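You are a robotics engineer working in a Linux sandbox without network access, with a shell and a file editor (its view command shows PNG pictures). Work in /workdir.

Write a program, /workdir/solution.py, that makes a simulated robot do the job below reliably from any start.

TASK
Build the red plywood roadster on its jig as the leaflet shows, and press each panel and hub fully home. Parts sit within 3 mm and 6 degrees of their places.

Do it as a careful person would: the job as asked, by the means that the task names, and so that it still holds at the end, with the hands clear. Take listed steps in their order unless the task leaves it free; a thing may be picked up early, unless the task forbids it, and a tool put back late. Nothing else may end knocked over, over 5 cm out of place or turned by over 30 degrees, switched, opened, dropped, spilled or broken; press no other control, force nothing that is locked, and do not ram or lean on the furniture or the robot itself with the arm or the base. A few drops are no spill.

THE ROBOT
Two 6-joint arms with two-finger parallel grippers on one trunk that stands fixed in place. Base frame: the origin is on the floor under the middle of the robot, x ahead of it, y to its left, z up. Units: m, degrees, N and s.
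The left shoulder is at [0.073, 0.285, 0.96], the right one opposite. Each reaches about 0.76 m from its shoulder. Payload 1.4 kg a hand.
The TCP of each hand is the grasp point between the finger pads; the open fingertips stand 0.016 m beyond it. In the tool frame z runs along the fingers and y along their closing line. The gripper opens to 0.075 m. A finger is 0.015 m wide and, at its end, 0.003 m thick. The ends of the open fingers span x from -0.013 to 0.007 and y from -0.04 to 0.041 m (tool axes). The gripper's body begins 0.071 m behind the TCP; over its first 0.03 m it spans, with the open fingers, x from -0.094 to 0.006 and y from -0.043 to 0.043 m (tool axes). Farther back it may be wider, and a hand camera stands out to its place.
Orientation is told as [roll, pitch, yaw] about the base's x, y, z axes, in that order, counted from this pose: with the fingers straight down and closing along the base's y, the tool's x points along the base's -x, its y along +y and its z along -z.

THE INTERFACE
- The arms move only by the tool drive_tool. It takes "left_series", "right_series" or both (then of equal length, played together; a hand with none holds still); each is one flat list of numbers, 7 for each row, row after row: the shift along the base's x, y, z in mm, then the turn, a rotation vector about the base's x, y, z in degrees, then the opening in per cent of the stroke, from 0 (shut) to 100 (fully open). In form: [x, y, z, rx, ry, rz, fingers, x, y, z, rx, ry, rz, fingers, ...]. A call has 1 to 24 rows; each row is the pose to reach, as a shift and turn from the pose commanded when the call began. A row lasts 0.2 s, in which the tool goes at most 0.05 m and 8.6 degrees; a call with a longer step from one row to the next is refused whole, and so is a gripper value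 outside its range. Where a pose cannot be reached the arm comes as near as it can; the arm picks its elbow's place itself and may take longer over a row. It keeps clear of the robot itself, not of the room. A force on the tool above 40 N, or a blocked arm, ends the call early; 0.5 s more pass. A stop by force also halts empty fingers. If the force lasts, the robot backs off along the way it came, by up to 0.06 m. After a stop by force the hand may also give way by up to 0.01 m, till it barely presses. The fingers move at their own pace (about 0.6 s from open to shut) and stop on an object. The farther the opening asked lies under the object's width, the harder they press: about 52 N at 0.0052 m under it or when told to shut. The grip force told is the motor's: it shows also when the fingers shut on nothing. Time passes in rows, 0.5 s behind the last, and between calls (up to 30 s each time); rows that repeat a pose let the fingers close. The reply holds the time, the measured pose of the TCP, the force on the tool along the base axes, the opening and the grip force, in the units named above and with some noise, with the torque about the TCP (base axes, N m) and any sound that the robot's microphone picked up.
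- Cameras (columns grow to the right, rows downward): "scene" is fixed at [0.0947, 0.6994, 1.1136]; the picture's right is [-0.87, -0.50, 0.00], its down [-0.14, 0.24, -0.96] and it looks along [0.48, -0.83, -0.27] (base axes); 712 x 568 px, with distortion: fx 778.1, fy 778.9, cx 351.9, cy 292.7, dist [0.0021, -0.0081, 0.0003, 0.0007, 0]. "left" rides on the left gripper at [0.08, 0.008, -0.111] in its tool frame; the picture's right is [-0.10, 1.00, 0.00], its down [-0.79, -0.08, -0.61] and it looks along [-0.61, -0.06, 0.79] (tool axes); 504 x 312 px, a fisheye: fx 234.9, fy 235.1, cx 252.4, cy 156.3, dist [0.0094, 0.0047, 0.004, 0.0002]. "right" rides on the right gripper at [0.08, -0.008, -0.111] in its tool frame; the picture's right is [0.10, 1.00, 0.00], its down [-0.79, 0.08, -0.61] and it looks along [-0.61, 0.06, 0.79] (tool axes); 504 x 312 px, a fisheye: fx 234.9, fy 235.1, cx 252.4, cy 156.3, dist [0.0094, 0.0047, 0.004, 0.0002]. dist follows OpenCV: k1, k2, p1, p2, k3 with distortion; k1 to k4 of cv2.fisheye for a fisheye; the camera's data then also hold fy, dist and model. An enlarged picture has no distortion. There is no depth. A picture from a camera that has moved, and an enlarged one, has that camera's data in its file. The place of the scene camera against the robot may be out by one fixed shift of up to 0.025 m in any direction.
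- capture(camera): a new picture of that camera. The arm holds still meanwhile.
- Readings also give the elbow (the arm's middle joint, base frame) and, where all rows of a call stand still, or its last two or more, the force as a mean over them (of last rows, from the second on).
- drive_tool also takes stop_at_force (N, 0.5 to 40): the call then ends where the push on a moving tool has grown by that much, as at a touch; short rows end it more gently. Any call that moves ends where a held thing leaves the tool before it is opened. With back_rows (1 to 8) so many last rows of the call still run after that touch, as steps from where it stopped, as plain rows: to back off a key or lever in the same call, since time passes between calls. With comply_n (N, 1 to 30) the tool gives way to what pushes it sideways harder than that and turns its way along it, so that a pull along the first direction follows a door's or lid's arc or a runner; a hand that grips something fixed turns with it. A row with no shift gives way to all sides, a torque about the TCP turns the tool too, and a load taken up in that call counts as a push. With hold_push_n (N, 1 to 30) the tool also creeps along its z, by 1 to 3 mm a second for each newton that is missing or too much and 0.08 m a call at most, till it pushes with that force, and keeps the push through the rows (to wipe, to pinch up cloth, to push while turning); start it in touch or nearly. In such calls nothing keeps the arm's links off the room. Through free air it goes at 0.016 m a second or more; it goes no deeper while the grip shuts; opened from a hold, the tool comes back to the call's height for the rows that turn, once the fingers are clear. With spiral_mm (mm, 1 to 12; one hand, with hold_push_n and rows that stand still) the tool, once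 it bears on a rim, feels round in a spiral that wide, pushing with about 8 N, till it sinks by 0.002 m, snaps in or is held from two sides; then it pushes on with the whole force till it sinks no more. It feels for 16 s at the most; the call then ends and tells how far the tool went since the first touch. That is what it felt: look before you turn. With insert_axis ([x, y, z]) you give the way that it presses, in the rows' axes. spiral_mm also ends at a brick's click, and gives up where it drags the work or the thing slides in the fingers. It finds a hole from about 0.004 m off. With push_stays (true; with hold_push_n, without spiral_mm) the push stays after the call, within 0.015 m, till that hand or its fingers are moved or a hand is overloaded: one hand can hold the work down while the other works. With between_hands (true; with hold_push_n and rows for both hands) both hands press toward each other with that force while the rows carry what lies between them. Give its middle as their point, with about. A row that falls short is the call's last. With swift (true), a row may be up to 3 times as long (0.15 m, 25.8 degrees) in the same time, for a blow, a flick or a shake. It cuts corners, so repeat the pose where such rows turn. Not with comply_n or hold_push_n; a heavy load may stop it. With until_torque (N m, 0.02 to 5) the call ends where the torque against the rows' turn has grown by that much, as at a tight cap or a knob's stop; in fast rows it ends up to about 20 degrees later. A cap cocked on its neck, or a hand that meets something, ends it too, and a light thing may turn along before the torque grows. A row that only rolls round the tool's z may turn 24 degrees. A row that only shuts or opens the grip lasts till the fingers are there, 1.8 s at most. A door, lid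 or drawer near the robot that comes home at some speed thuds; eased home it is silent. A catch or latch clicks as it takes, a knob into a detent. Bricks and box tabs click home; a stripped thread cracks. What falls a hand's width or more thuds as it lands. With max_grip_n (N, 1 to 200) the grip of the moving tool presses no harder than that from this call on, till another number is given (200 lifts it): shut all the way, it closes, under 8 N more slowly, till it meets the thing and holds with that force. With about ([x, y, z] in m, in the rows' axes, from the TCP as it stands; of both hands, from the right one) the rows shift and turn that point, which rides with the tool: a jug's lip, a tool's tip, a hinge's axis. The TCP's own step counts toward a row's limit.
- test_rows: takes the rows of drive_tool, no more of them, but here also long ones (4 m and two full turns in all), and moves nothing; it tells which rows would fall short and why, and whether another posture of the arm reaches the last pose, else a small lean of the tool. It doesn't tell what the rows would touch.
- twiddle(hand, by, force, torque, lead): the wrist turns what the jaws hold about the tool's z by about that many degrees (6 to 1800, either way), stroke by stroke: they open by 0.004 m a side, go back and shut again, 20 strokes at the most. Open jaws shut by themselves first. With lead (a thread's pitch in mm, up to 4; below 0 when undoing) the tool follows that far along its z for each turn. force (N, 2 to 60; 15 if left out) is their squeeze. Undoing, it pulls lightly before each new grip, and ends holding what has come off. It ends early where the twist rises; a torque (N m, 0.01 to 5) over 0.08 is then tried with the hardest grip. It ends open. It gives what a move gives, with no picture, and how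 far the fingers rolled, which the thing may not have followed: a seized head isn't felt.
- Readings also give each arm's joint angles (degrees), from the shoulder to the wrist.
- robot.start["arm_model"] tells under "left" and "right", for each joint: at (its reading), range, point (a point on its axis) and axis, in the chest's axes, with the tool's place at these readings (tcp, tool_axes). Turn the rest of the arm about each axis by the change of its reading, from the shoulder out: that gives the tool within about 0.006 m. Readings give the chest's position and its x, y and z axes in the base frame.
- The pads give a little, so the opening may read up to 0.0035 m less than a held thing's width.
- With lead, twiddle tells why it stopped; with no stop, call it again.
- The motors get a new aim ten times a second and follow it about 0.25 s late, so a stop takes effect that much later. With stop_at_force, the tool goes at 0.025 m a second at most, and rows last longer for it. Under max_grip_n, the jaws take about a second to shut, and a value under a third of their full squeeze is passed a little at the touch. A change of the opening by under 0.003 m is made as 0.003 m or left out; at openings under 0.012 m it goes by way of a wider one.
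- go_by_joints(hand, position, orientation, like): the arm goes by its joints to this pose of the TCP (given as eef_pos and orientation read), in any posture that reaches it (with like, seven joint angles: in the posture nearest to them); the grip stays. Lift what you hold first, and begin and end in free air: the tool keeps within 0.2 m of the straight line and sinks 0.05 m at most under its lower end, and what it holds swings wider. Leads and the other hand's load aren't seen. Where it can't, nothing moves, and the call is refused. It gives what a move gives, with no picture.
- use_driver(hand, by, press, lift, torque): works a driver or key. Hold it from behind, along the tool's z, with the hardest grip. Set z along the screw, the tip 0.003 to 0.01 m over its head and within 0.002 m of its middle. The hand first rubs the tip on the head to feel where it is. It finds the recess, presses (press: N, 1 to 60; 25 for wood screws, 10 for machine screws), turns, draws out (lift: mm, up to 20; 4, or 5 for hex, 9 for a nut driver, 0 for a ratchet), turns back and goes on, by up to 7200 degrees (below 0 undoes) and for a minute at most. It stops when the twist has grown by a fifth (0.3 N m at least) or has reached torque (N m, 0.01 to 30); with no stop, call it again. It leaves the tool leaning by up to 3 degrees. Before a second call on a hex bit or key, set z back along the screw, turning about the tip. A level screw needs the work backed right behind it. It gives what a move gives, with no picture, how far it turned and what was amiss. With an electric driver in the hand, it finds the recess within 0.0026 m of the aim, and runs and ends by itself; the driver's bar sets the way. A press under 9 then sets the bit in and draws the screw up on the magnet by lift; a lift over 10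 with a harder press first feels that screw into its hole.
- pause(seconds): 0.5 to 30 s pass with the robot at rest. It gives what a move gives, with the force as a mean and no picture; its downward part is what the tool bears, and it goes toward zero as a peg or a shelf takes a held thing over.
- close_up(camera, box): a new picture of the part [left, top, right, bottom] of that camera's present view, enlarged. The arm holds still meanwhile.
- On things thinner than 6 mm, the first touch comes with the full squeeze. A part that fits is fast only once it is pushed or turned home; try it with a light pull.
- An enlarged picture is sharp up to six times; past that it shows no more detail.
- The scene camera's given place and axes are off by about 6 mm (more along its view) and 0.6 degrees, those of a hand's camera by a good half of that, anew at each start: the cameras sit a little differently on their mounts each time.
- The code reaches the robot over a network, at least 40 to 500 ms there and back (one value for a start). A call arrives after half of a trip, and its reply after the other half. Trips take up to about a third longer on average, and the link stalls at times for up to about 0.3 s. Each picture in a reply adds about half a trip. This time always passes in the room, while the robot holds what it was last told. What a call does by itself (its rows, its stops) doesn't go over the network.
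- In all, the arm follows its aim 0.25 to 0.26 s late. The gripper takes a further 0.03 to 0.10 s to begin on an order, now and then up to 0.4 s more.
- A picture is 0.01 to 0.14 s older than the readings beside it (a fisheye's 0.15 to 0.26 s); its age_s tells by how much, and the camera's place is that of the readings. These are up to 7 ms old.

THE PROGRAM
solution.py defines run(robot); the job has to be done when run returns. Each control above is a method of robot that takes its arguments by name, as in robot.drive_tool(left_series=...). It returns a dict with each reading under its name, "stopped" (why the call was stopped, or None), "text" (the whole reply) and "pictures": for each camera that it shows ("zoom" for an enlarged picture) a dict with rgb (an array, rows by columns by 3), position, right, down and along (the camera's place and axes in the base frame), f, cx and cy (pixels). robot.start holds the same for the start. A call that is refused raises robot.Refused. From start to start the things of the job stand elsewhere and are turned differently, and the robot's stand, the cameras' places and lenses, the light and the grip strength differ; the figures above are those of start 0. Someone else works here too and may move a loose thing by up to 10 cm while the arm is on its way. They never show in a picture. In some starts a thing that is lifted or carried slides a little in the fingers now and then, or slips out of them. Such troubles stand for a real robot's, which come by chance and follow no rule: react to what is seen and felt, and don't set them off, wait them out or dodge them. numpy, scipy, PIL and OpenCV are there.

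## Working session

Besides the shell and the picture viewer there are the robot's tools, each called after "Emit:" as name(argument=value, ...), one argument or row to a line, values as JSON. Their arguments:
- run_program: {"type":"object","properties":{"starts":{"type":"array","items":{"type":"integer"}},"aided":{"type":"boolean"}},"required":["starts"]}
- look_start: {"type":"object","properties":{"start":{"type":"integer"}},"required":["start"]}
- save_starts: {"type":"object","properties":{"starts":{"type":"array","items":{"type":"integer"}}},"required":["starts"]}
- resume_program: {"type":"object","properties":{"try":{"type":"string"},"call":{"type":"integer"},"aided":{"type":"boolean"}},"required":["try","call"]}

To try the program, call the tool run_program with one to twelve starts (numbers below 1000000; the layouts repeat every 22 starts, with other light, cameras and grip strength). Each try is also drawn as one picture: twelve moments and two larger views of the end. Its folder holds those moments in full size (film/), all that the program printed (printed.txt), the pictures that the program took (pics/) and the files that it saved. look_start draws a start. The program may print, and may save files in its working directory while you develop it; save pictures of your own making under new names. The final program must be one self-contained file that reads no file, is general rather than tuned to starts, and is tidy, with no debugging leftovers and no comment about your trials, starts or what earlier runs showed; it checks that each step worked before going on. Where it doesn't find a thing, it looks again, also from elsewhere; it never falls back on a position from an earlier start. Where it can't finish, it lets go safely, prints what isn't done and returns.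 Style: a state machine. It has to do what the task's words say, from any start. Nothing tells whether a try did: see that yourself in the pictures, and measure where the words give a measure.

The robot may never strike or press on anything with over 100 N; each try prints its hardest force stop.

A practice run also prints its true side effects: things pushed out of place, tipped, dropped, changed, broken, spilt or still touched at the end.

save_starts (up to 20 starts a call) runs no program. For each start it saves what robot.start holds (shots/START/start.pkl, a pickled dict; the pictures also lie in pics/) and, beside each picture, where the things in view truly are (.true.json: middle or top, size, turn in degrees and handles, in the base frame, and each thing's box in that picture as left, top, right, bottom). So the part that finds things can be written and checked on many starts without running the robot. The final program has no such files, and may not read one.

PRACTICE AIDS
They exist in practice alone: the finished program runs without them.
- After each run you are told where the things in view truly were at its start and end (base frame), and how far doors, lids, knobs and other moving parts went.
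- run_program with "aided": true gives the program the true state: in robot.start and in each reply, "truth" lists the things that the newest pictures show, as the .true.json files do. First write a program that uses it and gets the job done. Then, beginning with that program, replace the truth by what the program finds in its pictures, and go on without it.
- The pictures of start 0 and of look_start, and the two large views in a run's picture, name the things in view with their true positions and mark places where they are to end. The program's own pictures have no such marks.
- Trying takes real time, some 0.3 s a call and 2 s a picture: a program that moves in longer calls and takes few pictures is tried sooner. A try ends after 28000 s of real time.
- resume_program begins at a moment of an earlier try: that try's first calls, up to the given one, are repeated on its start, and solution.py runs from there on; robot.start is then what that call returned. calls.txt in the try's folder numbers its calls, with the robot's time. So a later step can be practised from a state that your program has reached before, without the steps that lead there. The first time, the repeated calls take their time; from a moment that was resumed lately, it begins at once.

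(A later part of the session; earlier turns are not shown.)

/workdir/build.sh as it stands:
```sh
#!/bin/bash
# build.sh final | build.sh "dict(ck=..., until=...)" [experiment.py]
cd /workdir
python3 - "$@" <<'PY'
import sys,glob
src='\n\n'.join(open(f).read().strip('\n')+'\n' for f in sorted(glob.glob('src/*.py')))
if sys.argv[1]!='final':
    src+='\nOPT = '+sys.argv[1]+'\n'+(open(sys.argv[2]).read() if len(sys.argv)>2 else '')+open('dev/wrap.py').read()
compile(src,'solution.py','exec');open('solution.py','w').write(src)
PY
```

```bash
cd /workdir && cat src/90_job.py
```

```text
# --------------------------------------------------------------------------------------------------------------- job

HOVER, LIFT, SHOVE, PATIENCE = 4.0, 45.0, 18.0, 7
PUSHES = (14, 20, 26, 32, 39, 46)
LEVEL_TOLERANCE = spread((0.5, 1.5, 0.7), (2.5, 1.0, 2.5))


class Job(Cell):
    """The state machine. Each state is a method that returns the name of the next one."""

    def __init__(self, robot):
        super().__init__(robot)
        self.state, self.places, self.built = "survey", leaflet(), {}
        self.car = self.stubs = self.place = self.part = self.route = self.home = None
        self.setbacks, self.shuffles, self.pressers, self.shoved, self.strays = 0, 0, [], [], []

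    def run(self):
        while self.state:
            self.step()

    def step(self):
        try:
            self.state = getattr(self, self.state)()
        except (Trouble, ValueError, cv2.error) as trouble:
            print(f"Setback in {self.state}: {trouble}")
            self.setbacks += 1
            if self.route:
                self.arm.handicap += 2
            endings = {"give_up": "finish", "finish": "report"}
            self.state = endings.get(self.state, "recover" if self.setbacks <= PATIENCE else "give_up")

    # What is known of the part in hand

    @property
    def arm(self):
        return self.route[0].arm

    @property
    def way(self):
        return self.car.pose[:3, :3] @ self.place.way

    def seat(self, height):
        """The part's pose at a height before its home."""
        return self.car.pose @ shift(-self.place.way * height) @ self.home

    def misfit(self):
        """How the part lies against its home, in the car's axes."""
        return difference(inverse(self.car.pose) @ self.part.pose, self.home)

    def height(self):
        return -self.misfit()[:3] @ self.place.way

    def choose_home(self, pose):
        self.home = min(self.place.poses, key=lambda home: norm(difference(self.car.pose @ home, pose)))

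    def engaged(self):
        """Whether the part has found its slots or its stub."""
        misfit = self.misfit()
        return (self.height() < self.place.entry - (3 if self.place.level else 1.5)
                and norm(square_to(self.place.way, misfit[:3])) < 4 and norm(misfit[3:]) < 20)

    def in_the_way(self):
        """The rack or stand that leaves no room to bring a wheel to its stub, if it may be pushed any farther."""
        ghosts = [Body("ghost", SHAPES[self.place.kind], self.car.pose @ shift(offset) @ self.place.poses[0])
                  for offset in (0 * Z, -self.place.way * (self.place.entry + HOVER + 2))]
        return next((holder for holder in self.found.values() if self.place.kind == "wheel" and holder.name != "jig"
                     and self.shoved.count(holder) < 2 and clearance(ghosts, [holder]) < 5), None)

    def stages(self):
        """Offsets from home: where the part is let go, where it is lined up, and where it arrives over the car."""
        before = -self.way * (self.place.entry + HOVER)
        return [-self.way * self.place.loose, before, before + (60 * Z - 6 * self.way if self.place.level else 35 * Z)]

    def source(self, pose, way=-Z, push=None):
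        return Site([pose], [0 * way, -20 * way, -LIFT * way], self.obstacles(self.part), push=push)

    def target(self, spare=0):
        """The part's place on the car, with so many mm of reach to spare."""
        stages = self.stages() + [self.stages()[-1] + spare * X] * (spare > 0)
        return Site(self.car.pose @ np.array(self.place.poses), stages, self.obstacles(self.part), 3,
                    None if self.place.kind == "wheel" else self.way, 30 if self.place.level else 3)

    # Looking

    def watch(self, arm, bodies, points, wide=False):
        """Looks at some bodies from a hand and from aside. Tells whether the last of them was seen."""
        views = [arm.view()] if wide else []
        views += [self.rig.overseer.view(points), arm.view(points)]
        return [self.follow(views, body) for body in bodies][-1]

    def unsettle(self, amount):
        """Allows for the part having slid in the fingers, by about so many mm."""
        self.world.shake(self.part, self.part.carrier.pose @ shift(PINCH), (amount, 0.1, amount),
                         amount * np.array([0.7, 2.3, 0.7]))

    def observe(self, wide=False):
        """Looks at the part and the car."""
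        arm, part = self.arm, self.part
        self.world.blur(arm.play, 0.8, 0.3)
        self.world.blur(self.car, 0.1, (0.15, 0.15, 0.6 if self.place.level else 0.15))
        if part.carrier is arm.tool:
            self.unsettle(1 if wide else 0.3)
        return self.watch(arm, [self.car, part], np.vstack([part.probes, apply(self.seat(0), part.shape.probes)]), wide)

    # Handling

    def take(self, hold, way, landmarks, pose):
        """Brings the open fingers along a way to the part, whose pose a function tells, and shuts them on it."""
        part, arm, grasp = self.part, hold.arm, hold.grasp
        way = square_to((pose() @ grasp.approach)[:3, 1], way)

        def goal(back):
            return shift(-way * back) @ pose() @ grasp.approach

        arm.grip(grasp.opening)
        self.travel(arm, arm.joints_for(goal(LIFT)))
        if not self.watch(arm, [*landmarks, part], part.probes, True):
            raise Trouble(f"the {part.name} is not where it was")
        arm.way_out = [-20 * way, (20 - LIFT) * way]
        arm.move(goal(20))
        arm.servo(goal(20), spread((4, max(grasp.opening - grasp.width, 6) / 4, 4), (2, 3, 2), arm.tool.pose))
        arm.move(goal(3), speed=30)
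        self.watch(arm, [*landmarks, part], widened(apply(goal(0), [PINCH]), 32))
        arm.servo(goal(0), spread((1.3, 1.0, 1.1), (1.5, 2, 1.5), arm.tool.pose))
        arm.grip(0)
        note("== width", arm.width, grasp.width, difference(arm.tool.pose, goal(0)))
        if abs(arm.width + 0.8 - grasp.width) > 3:
            raise Trouble(f"the fingers missed the {part.name}")
        local = inverse(arm.tool.pose) @ part.pose @ grasp.approach @ inverse(grasp.pose)
        local = twist(np.r_[0, 0, 0, np.degrees(np.cross(local[:3, :3] @ grasp.pose[:3, 1], Y))], PINCH) @ local
        local = shift(0, -apply(local, grasp.pose[:3, 3])[1], 0) @ local
        self.world.put(part, arm.tool, arm.tool.pose @ local)
        self.unsettle(1)

    def release(self, arm):
        """Opens the fingers no wider than there is room for, and takes them away."""
        grasp = next((hold.grasp for hold in self.route or [] if hold.arm is arm), None)
        if grasp and arm.way_out:
            arm.grip(max(arm.opening, min(grasp.width + 6, grasp.opening)))
        arm.leave()

    def line_up(self):
        """Brings the part just before its first gate."""
        place = self.place
        tolerance = spread((0.8, 1.2, 0.8) if place.level else (1, 1, 3), (1.2, 0.9, 0.7 + place.level))
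        for _ in range(3):
            if not self.observe():
                raise Trouble(f"the {place.name} is out of sight")
            if self.arm.servo(self.seat(place.entry + HOVER - place.level), tolerance, self.part, 5) == 0:
                break

    def bear(self, poses, force):
        """Takes the part through some poses under a light push."""
        aims = self.arm.bearing(poses, force, self.part, LEVEL_TOLERANCE if self.place.level else None)
        self.arm.send(aims[1:] + aims[-1:] * 2)

    def advance(self, height, force):
        self.bear(line(self.part.pose, self.seat(height), 15), force * self.way)

    def sweep(self, reach, drag, force):
        """Slides the part over its seat and on by a reach, under a push and against a drag. Tells how short it fell."""
        reach, middle = self.car.pose[:3, :3] @ reach, self.seat(self.height())
        end = shift(reach) @ middle
        poses = line(self.part.pose, middle, 8) if norm(difference(middle, self.part.pose)) > 1 else []
        self.bear([self.part.pose] + poses + line(middle, end, 5), force * self.way + drag * unit(reach))
        return (end - self.part.pose)[:3, 3] @ unit(reach)

    def pass_gate(self, gate, axis):
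        level = self.place.level
        if self.height() > gate + 10:
            self.arm.move(self.seat(gate + 4), self.part, 30)
        self.advance(min(self.height(), gate) - 4, 0.01)
        drag = 0.5
        for attempt in range(9):
            if not self.observe() and level:
                raise Trouble(f"the {self.place.name} is out of sight")
            note("  gate", gate, self.misfit().round(1), self.arm.force)
            if self.height() < gate - 2:
                return
            if level and (abs(self.misfit()[2]) > 1.4 or attempt == 5):
                self.arm.move(self.seat(gate + HOVER - 1), self.part, 30)
                self.line_up()
                self.advance(gate - 4, 0.01)
                drag = 0.5
                continue
            if level and self.height() < gate - (0.6, 0, 2)[attempt % 3]:
                lift = -np.sign(self.misfit()[2]) * (-1) ** (attempt in (3, 7))
                self.arm.send(self.arm.bearing([self.arm.tool.pose] * 4, 5 * self.way + (2 + attempt % 3) * lift * Z))
                self.arm.relax()
                note("  chamfer", lift, self.misfit().round(1), self.arm.force)
                continue
            astray = np.abs(self.misfit()[:2])
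            if not level and astray.max() > 0.7:
                axis = (X, Y)[astray.argmax()]
            sense = -np.sign(self.misfit()[:3] @ axis)
            short = self.sweep(sense * (1.0 + 0.3 * attempt) * axis, drag, 2 - 0.5 * level)
            note("  swept", sense, drag, self.misfit().round(1), self.arm.force)
            self.advance(self.height() - 2, 2 if level else 2.5 + 0.5 * attempt * (astray.max() < 0.7))
            drag = np.clip(drag + 0.2 * short, 0, 3)
        raise Trouble(f"the {self.place.name} does not go in")

    def put_down(self, arm):
        """Lays what an arm holds on a free spot of the table, as flat as the grasp allows."""
        part, obstacles = arm.load[0], self.obstacles()[1:]
        normal = (part.local @ part.shape.slabs[0].pose)[:3, 2]
        leans = [turn(angle * axis) @ DOWN for angle in (0, 25, -25, 45, -45) for axis in (X, Y)]
        leans.sort(key=lambda lean: -abs(lean[2, :3] @ normal))
        for lean, x, y in itertools.product(leans, (340, 400, 460, 520), (300, 400, 200, 480, 100)):
            tool = shift(x, y * arm.side, 0) @ turn(heading((x - SHOULDER[0], arm.side * (y - SHOULDER[1]))) * Z) @ lean
            bodies = arm.ghost.at(tool, arm.width + 8) + [Body(part.name, part.shape, part.local, arm.ghost.tool)]
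            lowest = [body.probes[:, 2].min() for body in bodies]
            tool[2, 3] = TABLE_HEIGHT + 1.5 - min(lowest)
            arm.ghost.at(tool, arm.width)
            if (lowest[-1] < min(lowest) + 6 and clearance(bodies, obstacles, 25) >= 25
                    and slack(arm.joints_for(np.array([tool, shift(LIFT * Z) @ tool]))).min() > 5):
                self.travel(arm, arm.joints_for(shift(LIFT * Z) @ tool))
                arm.move(tool, speed=30)
                self.world.put(part, self.world.table, part.pose, 5, 10)
                arm.grip(arm.width + 8)
                arm.withdraw(-LIFT * tool[:3, 2], 30)
                return
        raise Trouble(f"there is no room to put the {part.name} down")

    # The states

    def survey(self):
        self.look_round()
        if self.missing():
            raise Trouble("not found: " + ", ".join(self.missing()))
        if self.car is None:
            self.car, = self.world.carried(self.found["jig"])
            self.stubs = self.world.add(Body("stubs", None, carrier=self.car))
        return "choose"

    def choose(self):
        """Chooses the next place, the part for it and the way to bring it there. A stray part comes first."""
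        place = next((place for place in self.places if place not in self.built), None)
        if place is None:
            return "finish"
        if place is not self.place:
            self.place, self.setbacks, self.shuffles = place, 0, 0
            for arm in self.rig.arms:
                arm.handicap = 0
        if self.in_the_way():
            return "make_room"
        stock = self.world.carried(self.world.table) or [
            part for holder in self.found.values() for part in self.world.carried(holder) if part.name == place.kind]
        options, spare = [], (10 if self.shuffles else 25) * (place.kind == "hub")
        for self.part in stock:
            route = best_route(self.rig, self.part, self.source(self.part.pose), self.target(spare))
            options.append((route_cost(route), self.part, route))
        cost, self.part, self.route = min(options, key=lambda option: option[0])
        if self.route is None:
            raise Trouble(f"the {place.name} is out of reach")
        note("==", place.name, round(cost, 1), [hold.arm.name for hold in self.route])
        self.rig.snapped, self.pressers, grasp = False, [], self.route[0].grasp
        return "spin" if place.kind == "hub" and grasp.approach is not grasp.pose else "pick"

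    def make_room(self):
        """Pushes a rack or stand a little away from the car, with the shut fingers."""
        holder, self.part, self.route = self.in_the_way(), None, None
        self.shoved.append(holder)
        choices = list(shoves(holder, -self.way, apply(self.car.pose, self.place.poses[0][:3, 3])))
        site = Site([holder.pose], [0 * Z, 20 * Z, LIFT * Z], self.obstacles(), 0)
        holds = [hold for arm in self.rig.arms for hold in site.holds(arm, choices, 1)]
        if not holds:
            raise Trouble(f"the {holder.name} is in the way and out of reach")
        hold = min(holds, key=lambda hold: hold.cost)
        arm, tool = hold.arm, hold.grasp.pose
        note("== shove", holder.name, arm.name, hold.cost)
        self.rest(self.rig.other(arm))
        arm.grip(0)
        self.travel(arm, arm.joints_for(shift(LIFT * Z) @ holder.pose @ tool))
        self.watch(arm, [self.car, holder], widened(apply(holder.pose @ tool, [PINCH]), 60), True)
        arm.way_out = [LIFT * Z]
        for height in (20, 0):
            goal = shift(height * Z) @ holder.pose @ tool
            arm.move(goal, speed=30)
            arm.servo(goal, spread(2.5, 4), tries=3)
        arm.move(shift(-(SHOVE + 7) * self.way) @ goal, speed=20)
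        arm.withdraw(4 * self.way, 20)
        arm.leave()
        before = holder.pose
        holder.pose = shift(-SHOVE * self.way) @ holder.pose
        self.world.blur(holder, (6, 6, 0), (0, 0, 6))
        self.watch(arm, [self.car, holder], holder.probes, True)
        note("== shoved", difference(holder.pose, before))
        return "choose"

    def shuffle(self):
        """Counts the moves that only serve to get another grasp, lest they go on for ever."""
        self.shuffles += 1
        if self.shuffles % 6 == 0:
            raise Trouble(f"no grasp on the {self.part.name} will do")

    def spin(self):
        """Turns a hub in its pocket, so that the arm will reach the car with a grasp across its level diameter."""
        self.shuffle()
        part, rack, grasp = self.part, self.part.carrier, self.route[0].grasp
        spun = part.local @ grasp.approach @ inverse(grasp.pose)
        start, end = self.source(part.pose), self.source(rack.pose @ spun)
        holds = [hold for arm in self.rig.arms for hold in end.holds(arm, PASSING["hub"], 1, start)]
        if not holds:
            raise Trouble("the hub is out of reach")
        self.route = [min(holds, key=lambda hold: hold.cost)]
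        arm = self.arm
        self.rest(self.rig.other(arm))
        self.take(self.route[0], -Z, [rack], lambda: part.pose)
        arm.move(rack.pose @ spun, part, 45)
        self.world.put(part, rack, rack.pose @ spun, 0.7, (1, 5, 1))
        self.release(arm)
        self.watch(arm, [rack, part], part.probes)
        note("spun", difference(spun, part.usual), difference(part.local, spun))
        part.usual = part.local
        return "choose"

    def pick(self):
        holder = self.part.carrier
        self.rest(self.rig.other(self.arm))
        self.arm.synchronise()
        self.take(self.route[0], -Z, [holder] if holder in self.found.values() else [], lambda: self.part.pose)
        if holder in self.found.values():
            self.world.blur(holder, (5, 5, 0), (0, 0, 2))
        if self.part.name == "hub":
            self.world.blur(self.part, 0.5, (1, 6, 1))
        self.arm.way_out = [20 * Z, (LIFT - 20) * Z]
        self.arm.leave()
        return "carry"

    def carry(self):
        """Sees how the part has come to lie in the fingers, and plans the rest of its way from that."""
        arm, part, planned = self.arm, self.part, self.route[0].grasp
        if part in self.strays and part.name == "hub":
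            self.confirm(part, spins(part, [part.pose]), self.close_views(widened(part.probes, 8)))
        if not self.watch(arm, [part], part.probes):
            raise Trouble(f"the {part.name} is out of sight")
        grasp = Grasp(inverse(part.local), planned.width, (planned.opening - planned.width) / 2, 0, fit=planned.fit)
        note("held off plan by", difference(grasp.pose, planned.pose))
        target = self.target()
        route = best_route(self.rig, part, None, target, Hold(arm, grasp, None, 0))
        slip = difference(grasp.pose @ shift(PINCH), planned.pose @ shift(PINCH))
        in_reach = len(self.route) > 2 or np.isfinite(target.costs(arm, [grasp]).min())
        if norm(slip[:3]) < 2.5 and norm(slip[3:]) < 8 and in_reach:
            route = min(route, self.route, key=lambda way: route_cost(way) + 2 * (way is self.route))
        if route is None:
            raise Trouble(f"the {part.name} cannot be brought to its place as it is held")
        note([hold.arm.name for hold in route], route_cost(route))
        self.route = route
        return "offer" if len(route) == 2 else "hand_over"

    def hand_over(self):
        self.shuffle()
        given, taken = self.route[:2]
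        giver, part = given.arm, self.part
        self.rest(taken.arm)
        self.travel(giver, giver.joints_for(taken.pose, part))
        self.unsettle(1)
        self.watch(giver, [part], part.probes)
        self.take(taken, (part.pose @ taken.grasp.pose)[:3, 2], [], lambda: part.pose)
        self.route, taken.arm.way_out = self.route[1:], []
        giver.way_out = [-BACK_OFF * giver.tool.pose[:3, 2]]
        giver.grip(given.grasp.opening)
        giver.leave()
        self.rest(giver)
        return "carry"

    def offer(self):
        arm, place, part = self.arm, self.place, self.part
        self.choose_home(self.route[-1].pose)
        self.rest(self.rig.other(arm))
        self.travel(arm, arm.joints_for(shift(self.stages()[-1]) @ self.seat(0), part))
        self.observe(True)
        arm.way_out = [LIFT * Z]
        arm.move(self.seat(place.entry + HOVER + 1), part)
        self.line_up()
        return "insert"

    def insert(self):
        arm, place = self.arm, self.place
        arm.way_out = [-self.way * (place.entry + HOVER), LIFT * Z]
        for gate, axis in place.gates:
            if self.height() > gate - 2:
                self.pass_gate(gate, axis)
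        if place.level and self.height() > 2:
            arm.move(self.seat(2), self.part, 20)
        self.advance(self.height() - 3 if place.level else 0, 1.5 if place.kind == "wheel" else 2.5)
        self.observe()
        note("  gate end", self.misfit().round(1), arm.force)
        central = abs(apply(self.route[0].grasp.pose, PINCH)[0]) < 45
        return "press" if central and place.kind != "wheel" else "let_go"

    def press(self):
        """Pushes harder and harder, till the part snaps home."""
        arm, push = self.arm, self.car.pose[:3, :3] @ self.place.push
        self.pressers.append(arm)
        for force in PUSHES[:len(self.pressers) + 3]:
            light, hard = (arm.bearing([arm.tool.pose], amount * push)[0] for amount in (2, force))
            if self.rig.snapped or not arm.can_aim([hard]):
                break
            try:
                arm.send([*np.linspace(light, hard, 4), hard, hard, hard, *np.linspace(hard, light, 4)[1:], light])
            except Trouble:
                if arm.empty:
                    break
            note("== push", force, self.rig.snapped, self.misfit().round(1), arm.width)
        self.world.loosen(self.car, *CAR_PLAY, 0.5)
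        return "square_up" if self.rig.snapped and self.place is self.places[-1] else "let_go"

    def square_up(self):
        """Sets the car straight again in the play of its jig, by the last hub."""
        car, part = self.car, self.part
        self.arm.relax()
        for _ in range(4):
            self.observe()
            askew = difference(car.usual, car.local)
            note("askew", askew)
            if abs(askew[5]) < 0.6:
                break
            middle = car.carrier.pose @ car.usual
            self.bear(line(part.pose, moved(part.pose, difference(middle @ self.home, self.seat(0))), 6),
                      0.7 * np.sign(askew[5]) * np.cross(Z, unit(self.home[:3, 3])))
            self.arm.relax()
            self.world.loosen(car, *CAR_PLAY, 0.5)
        return "let_go"

    def let_go(self):
        arm, part, place = self.arm, self.part, self.place
        if not arm.empty:
            arm.relax()
            if not (self.observe() and self.engaged() or self.rig.snapped):
                raise Trouble(f"the {place.name} is not in its place")
        if place.kind != "hub":
            arm.way_out = [LIFT * Z]
        self.world.put(part, self.stubs if place.level else self.car,
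                       self.seat(0 if self.rig.snapped else max(self.height(), 1)), 0.1, 0.1)
        self.release(arm)
        return "check"

    def check(self):
        """Sees whether the part is home, has to be pressed again or has got lost."""
        part, place = self.part, self.place
        self.world.loosen(self.car, *CAR_PLAY, 0.85)
        if not self.rig.snapped:
            self.world.blur(part, (1, 2, 1) if place.level else 1.5, 5 if place.level else 2)
        seen = self.observe(True)
        note("== final", place.name, seen, self.rig.snapped, self.misfit().round(1))
        if not self.rig.snapped and not (seen and self.engaged()):
            return "search"
        if self.rig.snapped or place.kind == "wheel" and self.height() < 3:
            self.built[place], part.pose = part, self.seat(0)
            return "choose"
        if len(self.pressers) > 4:
            print(f"The {place.name} does not snap home.")
            return "give_up"
        return "regrasp"

    def regrasp(self):
        """Takes a part that is in its place but not home anew, with a grasp that is chosen for pushing."""
        place, hub = self.place, self.place.kind == "hub"
        site = self.source(self.seat(self.height()), self.way if hub else -Z, None if place.kind == "wheel" else self.way)
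        choices = GRASPS[place.kind] + PRESSING.get(place.kind, [])
        holds = [hold for arm in self.rig.arms for hold in site.holds(arm, choices, 1)]
        if not holds:
            raise Trouble(f"the {place.name} is out of reach")
        self.route = [min(holds, key=lambda hold: hold.cost + 2 * self.pressers.count(hold.arm))]
        note("== again", self.arm.name, self.route[0].cost)
        self.rest(self.rig.other(self.arm))
        self.take(self.route[0], self.way if hub else -Z, [self.car], lambda: self.seat(self.height()))
        self.observe()
        return "insert"

    def recover(self):
        """Gets the hands clear after a setback, and goes on from where the part is now."""
        part, lost = self.part, False
        for arm in self.rig.arms:
            if arm.load and (arm.empty or self.rig.snapped):
                lost = not self.rig.snapped
                self.world.put(part, self.world.table if lost else self.stubs if self.place.level else self.car,
                               part.pose if lost else self.seat(0))
        for arm in sorted(self.rig.arms, key=lambda arm: len(arm.load)):
            arm.leave() if arm.load else self.release(arm)
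        if self.car is None or part is None or self.missing():
            return "survey"
        if part.carrier.name == "tool":
            if self.setbacks not in (3, 6):
                self.unsettle(2)
                return "carry"
            self.put_down(self.arm)
        return "check" if part.carrier in (self.car, self.stubs) else "search"

    def search(self):
        """Finds a part that has slipped, fallen or been moved, alone or with its rack."""
        part, holder, last, near = self.part, self.part.carrier, self.part.pose, self.part.middle
        for arm in self.rig.arms:
            arm.grip(0)
            if not arm.empty and self.route and arm is self.arm:
                self.world.put(part, arm.tool, arm.tool.pose @ inverse(self.route[0].grasp.pose))
                self.unsettle(3)
                return "carry"
        views = [self.look_out(arm, OUTLOOKS[0]) for arm in self.rig.arms]
        if not self.confirm(part, [last], self.close_views(widened(part.probes, 15))):
            self.world.put(part, self.world.table, shift(0, 0, -1000))
            if "rack" in holder.name and not any(self.follow([view], holder) for view in views):
                self.world.put(part, holder, last)
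                self.mislay(holder)
                self.part = None
                return "survey"
            if not self.seek(part, near):
                part.pose, self.setbacks = last, self.setbacks + PATIENCE // 2
                raise Trouble(f"the {part.name} is nowhere to be seen")
            self.strays.append(part)
        self.choose_home(part.pose)
        if self.engaged():
            self.world.put(part, self.stubs if self.place.level else self.car, part.pose, 1, 2)
            return "regrasp"
        if part.carrier in (self.car, self.stubs):
            self.world.put(part, self.world.table, part.pose, 1, 2)
        return "choose"

    def give_up(self):
        for arm in self.rig.arms:
            arm.leave()
            if arm.load and not arm.empty:
                self.put_down(arm)
        return "finish"

    def finish(self):
        for arm in self.rig.arms:
            self.rest(arm)
        return "report"

    def report(self):
        undone = [place.name for place in self.places if place not in self.built]
        print("Not done: " + ", ".join(undone) if undone else "The roadster is built.")


def run(robot):
    Job(robot).run()
```

```bash
cd /workdir && cat dev/exp_inj.py dev/wrap.py dev/sum.sh && ./build.sh "dict()" && wc -l solution.py
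```

```text
_DR = np.random.default_rng()
_DROP = []; _glide, _rows = Arm.glide, Arm.rows
def _dglide(arm, path):
    if not (_DROP and arm.load): return _glide(arm, path)
    _DROP.clear()
    k = min(int(len(path) * _DR.uniform(0.1, 0.9)) + 1, 18)
    def rows(s, aims):
        r = _rows(s, aims); key = s.name + '_series'; a = np.reshape(r[key], (-1, 7))
        if len(aims) > k: a[max(k - 1, 0):, 6] = min(100, (s.width + 8) / .75); a = a[:k + 5]
        return {key: a.ravel().tolist()}
    Arm.rows = rows
    try: _glide(arm, path[:max(k + 2, 2)])
    except Trouble: pass
    finally: Arm.rows = _rows
    for a in arm.rig.arms: a.aim, a.in_step = a.joints, False
    log('DROPPED', arm.load[0].name, arm.load[0].middle)
    arm.grip(0)
    raise Trouble('dropped on purpose, still held?')
Arm.glide = _dglide

def experiment(job):
    todo = set(OPT.get('drops') or [int(_DR.choice(g)) for g in ([0, 1, 2, 3, 4], [5, 6, 7, 8], [9, 10, 11, 12], [13, 14, 15, 16])])
    log('DROPS', todo)
    while job.state:
        k = job.places.index(job.place) if job.place else -1
        if job.state in ('offer', 'hand_over') and k in todo:
            todo.remove(k); job.rest(job.rig.other(job.arm)); _DROP.append(1)
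        if job.state == 'give_up' and job.place and job.car:
            log('SKIP', job.place.name); job.step()
            if job.part in job.world.bodies and job.part.carrier not in (job.car, job.stubs): job.world.remove(job.part)
            job.built[job.place] = None; job.state = 'choose'
        job.step()
        _DROP.clear()


# ================================================================ development wrapper
import pickle, sys, types, os, time, traceback, json
np.set_printoptions(precision=2, suppress=True, linewidth=200)
_m = types.ModuleType('solmod'); sys.modules['solmod'] = _m
for _k, _v in list(globals().items()):
    if isinstance(_v, type) and _v.__module__ == Body.__module__ and _v.__module__ != 'builtins' or _k in ('Body','Shape'):
        setattr(_m, _k, _v)
_CLS = {k: v for k, v in globals().items() if isinstance(v, type) and getattr(v, '__module__', 0) == Body.__module__ and not k.startswith('_')}
class _Proxy:
    def __init__(s, r, n): s.r, s.n, s.start, s.Refused, s.t = r, n, r.start, r.Refused, 0
    def __getattr__(s, name):
        def f(**k):
            r = getattr(s.r, name)(**k); s.n += 1; s.t = r.get('time', s.t); s.last = r
            extra = [l for l in r['text'].splitlines() if not l.startswith(('time', 'left_', 'right_', 'chest', 'taken')) and 'f, cx and cy' not in l and 'joints allow' not in l and not l.startswith('stops so')]
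            if (extra or r['stopped']) and extra != ['every row is in reach']: log('!!', name, r['stopped'], extra)
            return r
        return f
class _P(pickle.Pickler):
    def persistent_id(s, o):
        if isinstance(o, _Proxy): return ('robot',)
        if isinstance(o, type) and _CLS.get(o.__name__) is o: return ('cls', o.__name__)
        if isinstance(o, np.ndarray) and o.ndim == 3 and o.size > 100000 and not OPT.get('dump'): return ('none',)
        if isinstance(o, Shape):
            for k, v in SHAPES.items():
                if v is o: return ('shape', k)
class _U(pickle.Unpickler):
    def persistent_load(s, p):
        return None if p[0] == 'none' else _R if p[0] == 'robot' else SHAPES[p[1]] if p[0] == 'shape' else _CLS[p[1]]
_LOG = open('log.txt', 'w'); _T0 = time.time(); _DATA = []
def log(*w):
    _LOG.write('[%d %.0fs] ' % (_R.n, time.time() - _T0) + ' '.join(('%.2f' % x) if isinstance(x, float) else str(x) for x in w) + '\n'); _LOG.flush()
def _overlay(view, scene, bodies, im, col):
    o = view.camera.pose[:3, 3]; sc = im.shape[1] / view.size[0]
    pts = np.vstack([apply(b.pose, b.shape.points[::2]) for b in bodies]); px = view.project(pts); k = view.shows(px, 0)
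    pts, px = pts[k], px[k]; k = cast(scene, o, unit(pts - o))[0] > norm(pts - o) - .4
    for u, v in px[k]: cv2.circle(im, (int(((u + .5) * sc - .5) * 16), int(((v + .5) * sc - .5) * 16)), 10, col, -1, cv2.LINE_AA, 4)
_vinit = View.__init__
def _vi(s, picture, camera):
    _vinit(s, picture, camera); s.n = _R.n
View.__init__ = _vi
_rec = Cell.recognise
def _recognise(s, views, anchor, bodies=None, *a, **k):
    before = inverse(views[0].camera.pose) @ anchor.pose; t = time.time()
    if OPT.get('dump'): _P(open('m%04d_%s.pkl' % (_R.n, anchor.name[:5].replace(' ', '')), 'wb')).dump((s.world, views, anchor, bodies))
    fit = _rec(s, views, anchor, bodies, *a, **k)
    d = np.zeros(6); sd = d
    if fit.doubt is not None:
        ab = shift(fit.pivot); d = difference(fit.camera.pose @ fit.seen @ inverse(before) @ inverse(fit.camera.pose) @ ab, ab); sd = np.sqrt(np.diag(fit.doubt))
    log('  see', anchor.name, 'F' if views[0].bend is not None else 'S' if views[0].camera.carrier is None else 'Z', 'q%.2f s%.0f m%.0f' % (fit.quality, fit.support, fit.surprise), '' if fit.good else 'BAD', d.round(1))
    arm = ([a for a in s.rig.arms if a.camera is views[0].camera] + [None])[0]
    if fit.good and arm: _DATA.append((_R.n, arm.name, anchor.name, arm.joints.copy(), arm.linkage.reading.copy(), inverse(arm.linkage.reading) @ arm.tool.pose, fit.seen, arm.camera.local.copy()))
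    for v in views:
        if not hasattr(v, 'im'): v.im = cv2.resize(np.clip(v.rgb[:, :, ::-1], 0, 255).astype('u1'), None, fx=1.6 if v.bend is not None else 1, fy=1.6 if v.bend is not None else 1, interpolation=cv2.INTER_CUBIC)
        _overlay(v, s.world.scene, bodies or [anchor], v.im, (255, 0, 255) if not fit.good else (0, 255, 255) if anchor.carrier is None else (0, 255, 0))
        cv2.imwrite('v%04d.jpg' % v.n, v.im)
    return fit
Cell.recognise = _recognise
_servo = Arm.servo
def _sv(s, goal, tol, body=None, *a, **k):
    n = _R.n; e0 = difference(goal, (body or s.tool).pose); r = _servo(s, goal, tol, body, *a, **k)
    log('  servo', s.name[0], e0.round(1), '->', difference(goal, (body or s.tool).pose).round(1), 'n', _R.n - n); return r
Arm.servo = _sv
_send = Arm.send
def _sd(s, aims, **k):
    q0 = s.joints; _send(s, aims, **k); _DATA.append((_R.n, s.name, 'send', q0, np.array(aims), s.joints, s.force))
Arm.send = _sd
def note(*w): log(*w)
_print = print
def print(*w):
    if w and str(w[0]).startswith('Setback'): log('TROUBLE', *w); isinstance(sys.exc_info()[1], Trouble) or log(traceback.format_exc())
    _print(' '.join(map(str, w))[:110])
def save(s): _P(open('ck%04d.pkl' % _R.n, 'wb')).dump((_R.n, s)); log('STATE', s.state, s.place.name if getattr(s, 'place', None) else '', 't=%.0f' % _R.t)
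_run = run
def run(robot):
    global _R
    _R = _Proxy(robot, 0); job = None
    try:
        if OPT.get('ck'):
            n, job = _U(open(OPT['ck'], 'rb')).load(); _R.n = n
            for a in job.rig.arms: a.lens.camera = a.camera; vars(a).setdefault('handicap', 0)
            vars(job).setdefault('shoved', []); vars(job).setdefault('strays', [])
            for p, q in zip(job.places, leaflet()): vars(p).update(vars(q))
            for k, v in OPT.get('set', {}).items(): setattr(job, k, v)
        else: job = Job(_R)
        step = Job.step
        def st(s):
            save(s)
            if OPT.get('until') and eval(OPT['until']): raise SystemExit
            step(s)
        Job.step = st
        if 'experiment' in globals(): experiment(job)
        else: job.run()
    except SystemExit: pass
    except Exception: log(traceback.format_exc()); print(traceback.format_exc().splitlines()[-1][:200])
    if job: _P(open('ck%04d_end.pkl' % _R.n, 'wb')).dump((_R.n, job))
    pickle.dump(_DATA, open('data.pkl', 'wb')); log('END'); print('calls', _R.n, 'real %.0f' % (time.time() - _T0), 'sim', _R.t)
#!/bin/bash
# compact summary of runs: pushes per part, troubles
for r in "$@"; do echo "## $r"; python3 - $r <<'P'
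import sys,re
out='';
for l in open(sys.argv[1]+'/log.txt'):
    if not l.strip(): continue
    n=l.split()[0][1:];b=l.split('] ',1)[-1].strip()
    if b.startswith('== push '): w=b.split();out+=' %s%s'%(w[2],'*' if w[3]=='True' else '') if w[3]=='True' else '.'
    elif re.match(r"== [a-z ]+ [\d.]+ \[",b) and 'hub' not in b.split()[2:3] and not b.startswith(('== hold','== press')): out+='\n%5s %s %s'%(n,re.match(r"== ([a-z ]+) [\d.]+",b).group(0)[3:],''.join(x[0] for x in re.findall(r"'(\w+)'",b)))
    elif b.startswith('swept'): out+='~'
    elif b.startswith('chamfer'): out+='^'
    elif b.startswith('spun'): v=re.findall(r'\[(.*?)\]',b);out+=' spun%.0f%+.0f'%(float(v[0].split()[4]),float(v[1].split()[4]))
    elif b.startswith('== again'): out+=' [again '+b.split()[2][0]+']'
    elif b.startswith('== final'): m=re.search(r'(True|False) (True|False) (.*)',b); out+=' =>'+('' if m.group(1)=='True' else 'UNSEEN')+re.sub(r'\s+',' ',m.group(3))
    elif b.startswith('TROUBLE') or 'Error' in b or 'Trouble:' in b: out+='\n      !! %s %s\n'%(n,b[:130])
    elif b.startswith('!!') and 'thud' in b: out+=' THUD@'+n
print(out.strip('\n'))
P
done
2631 solution.py
```

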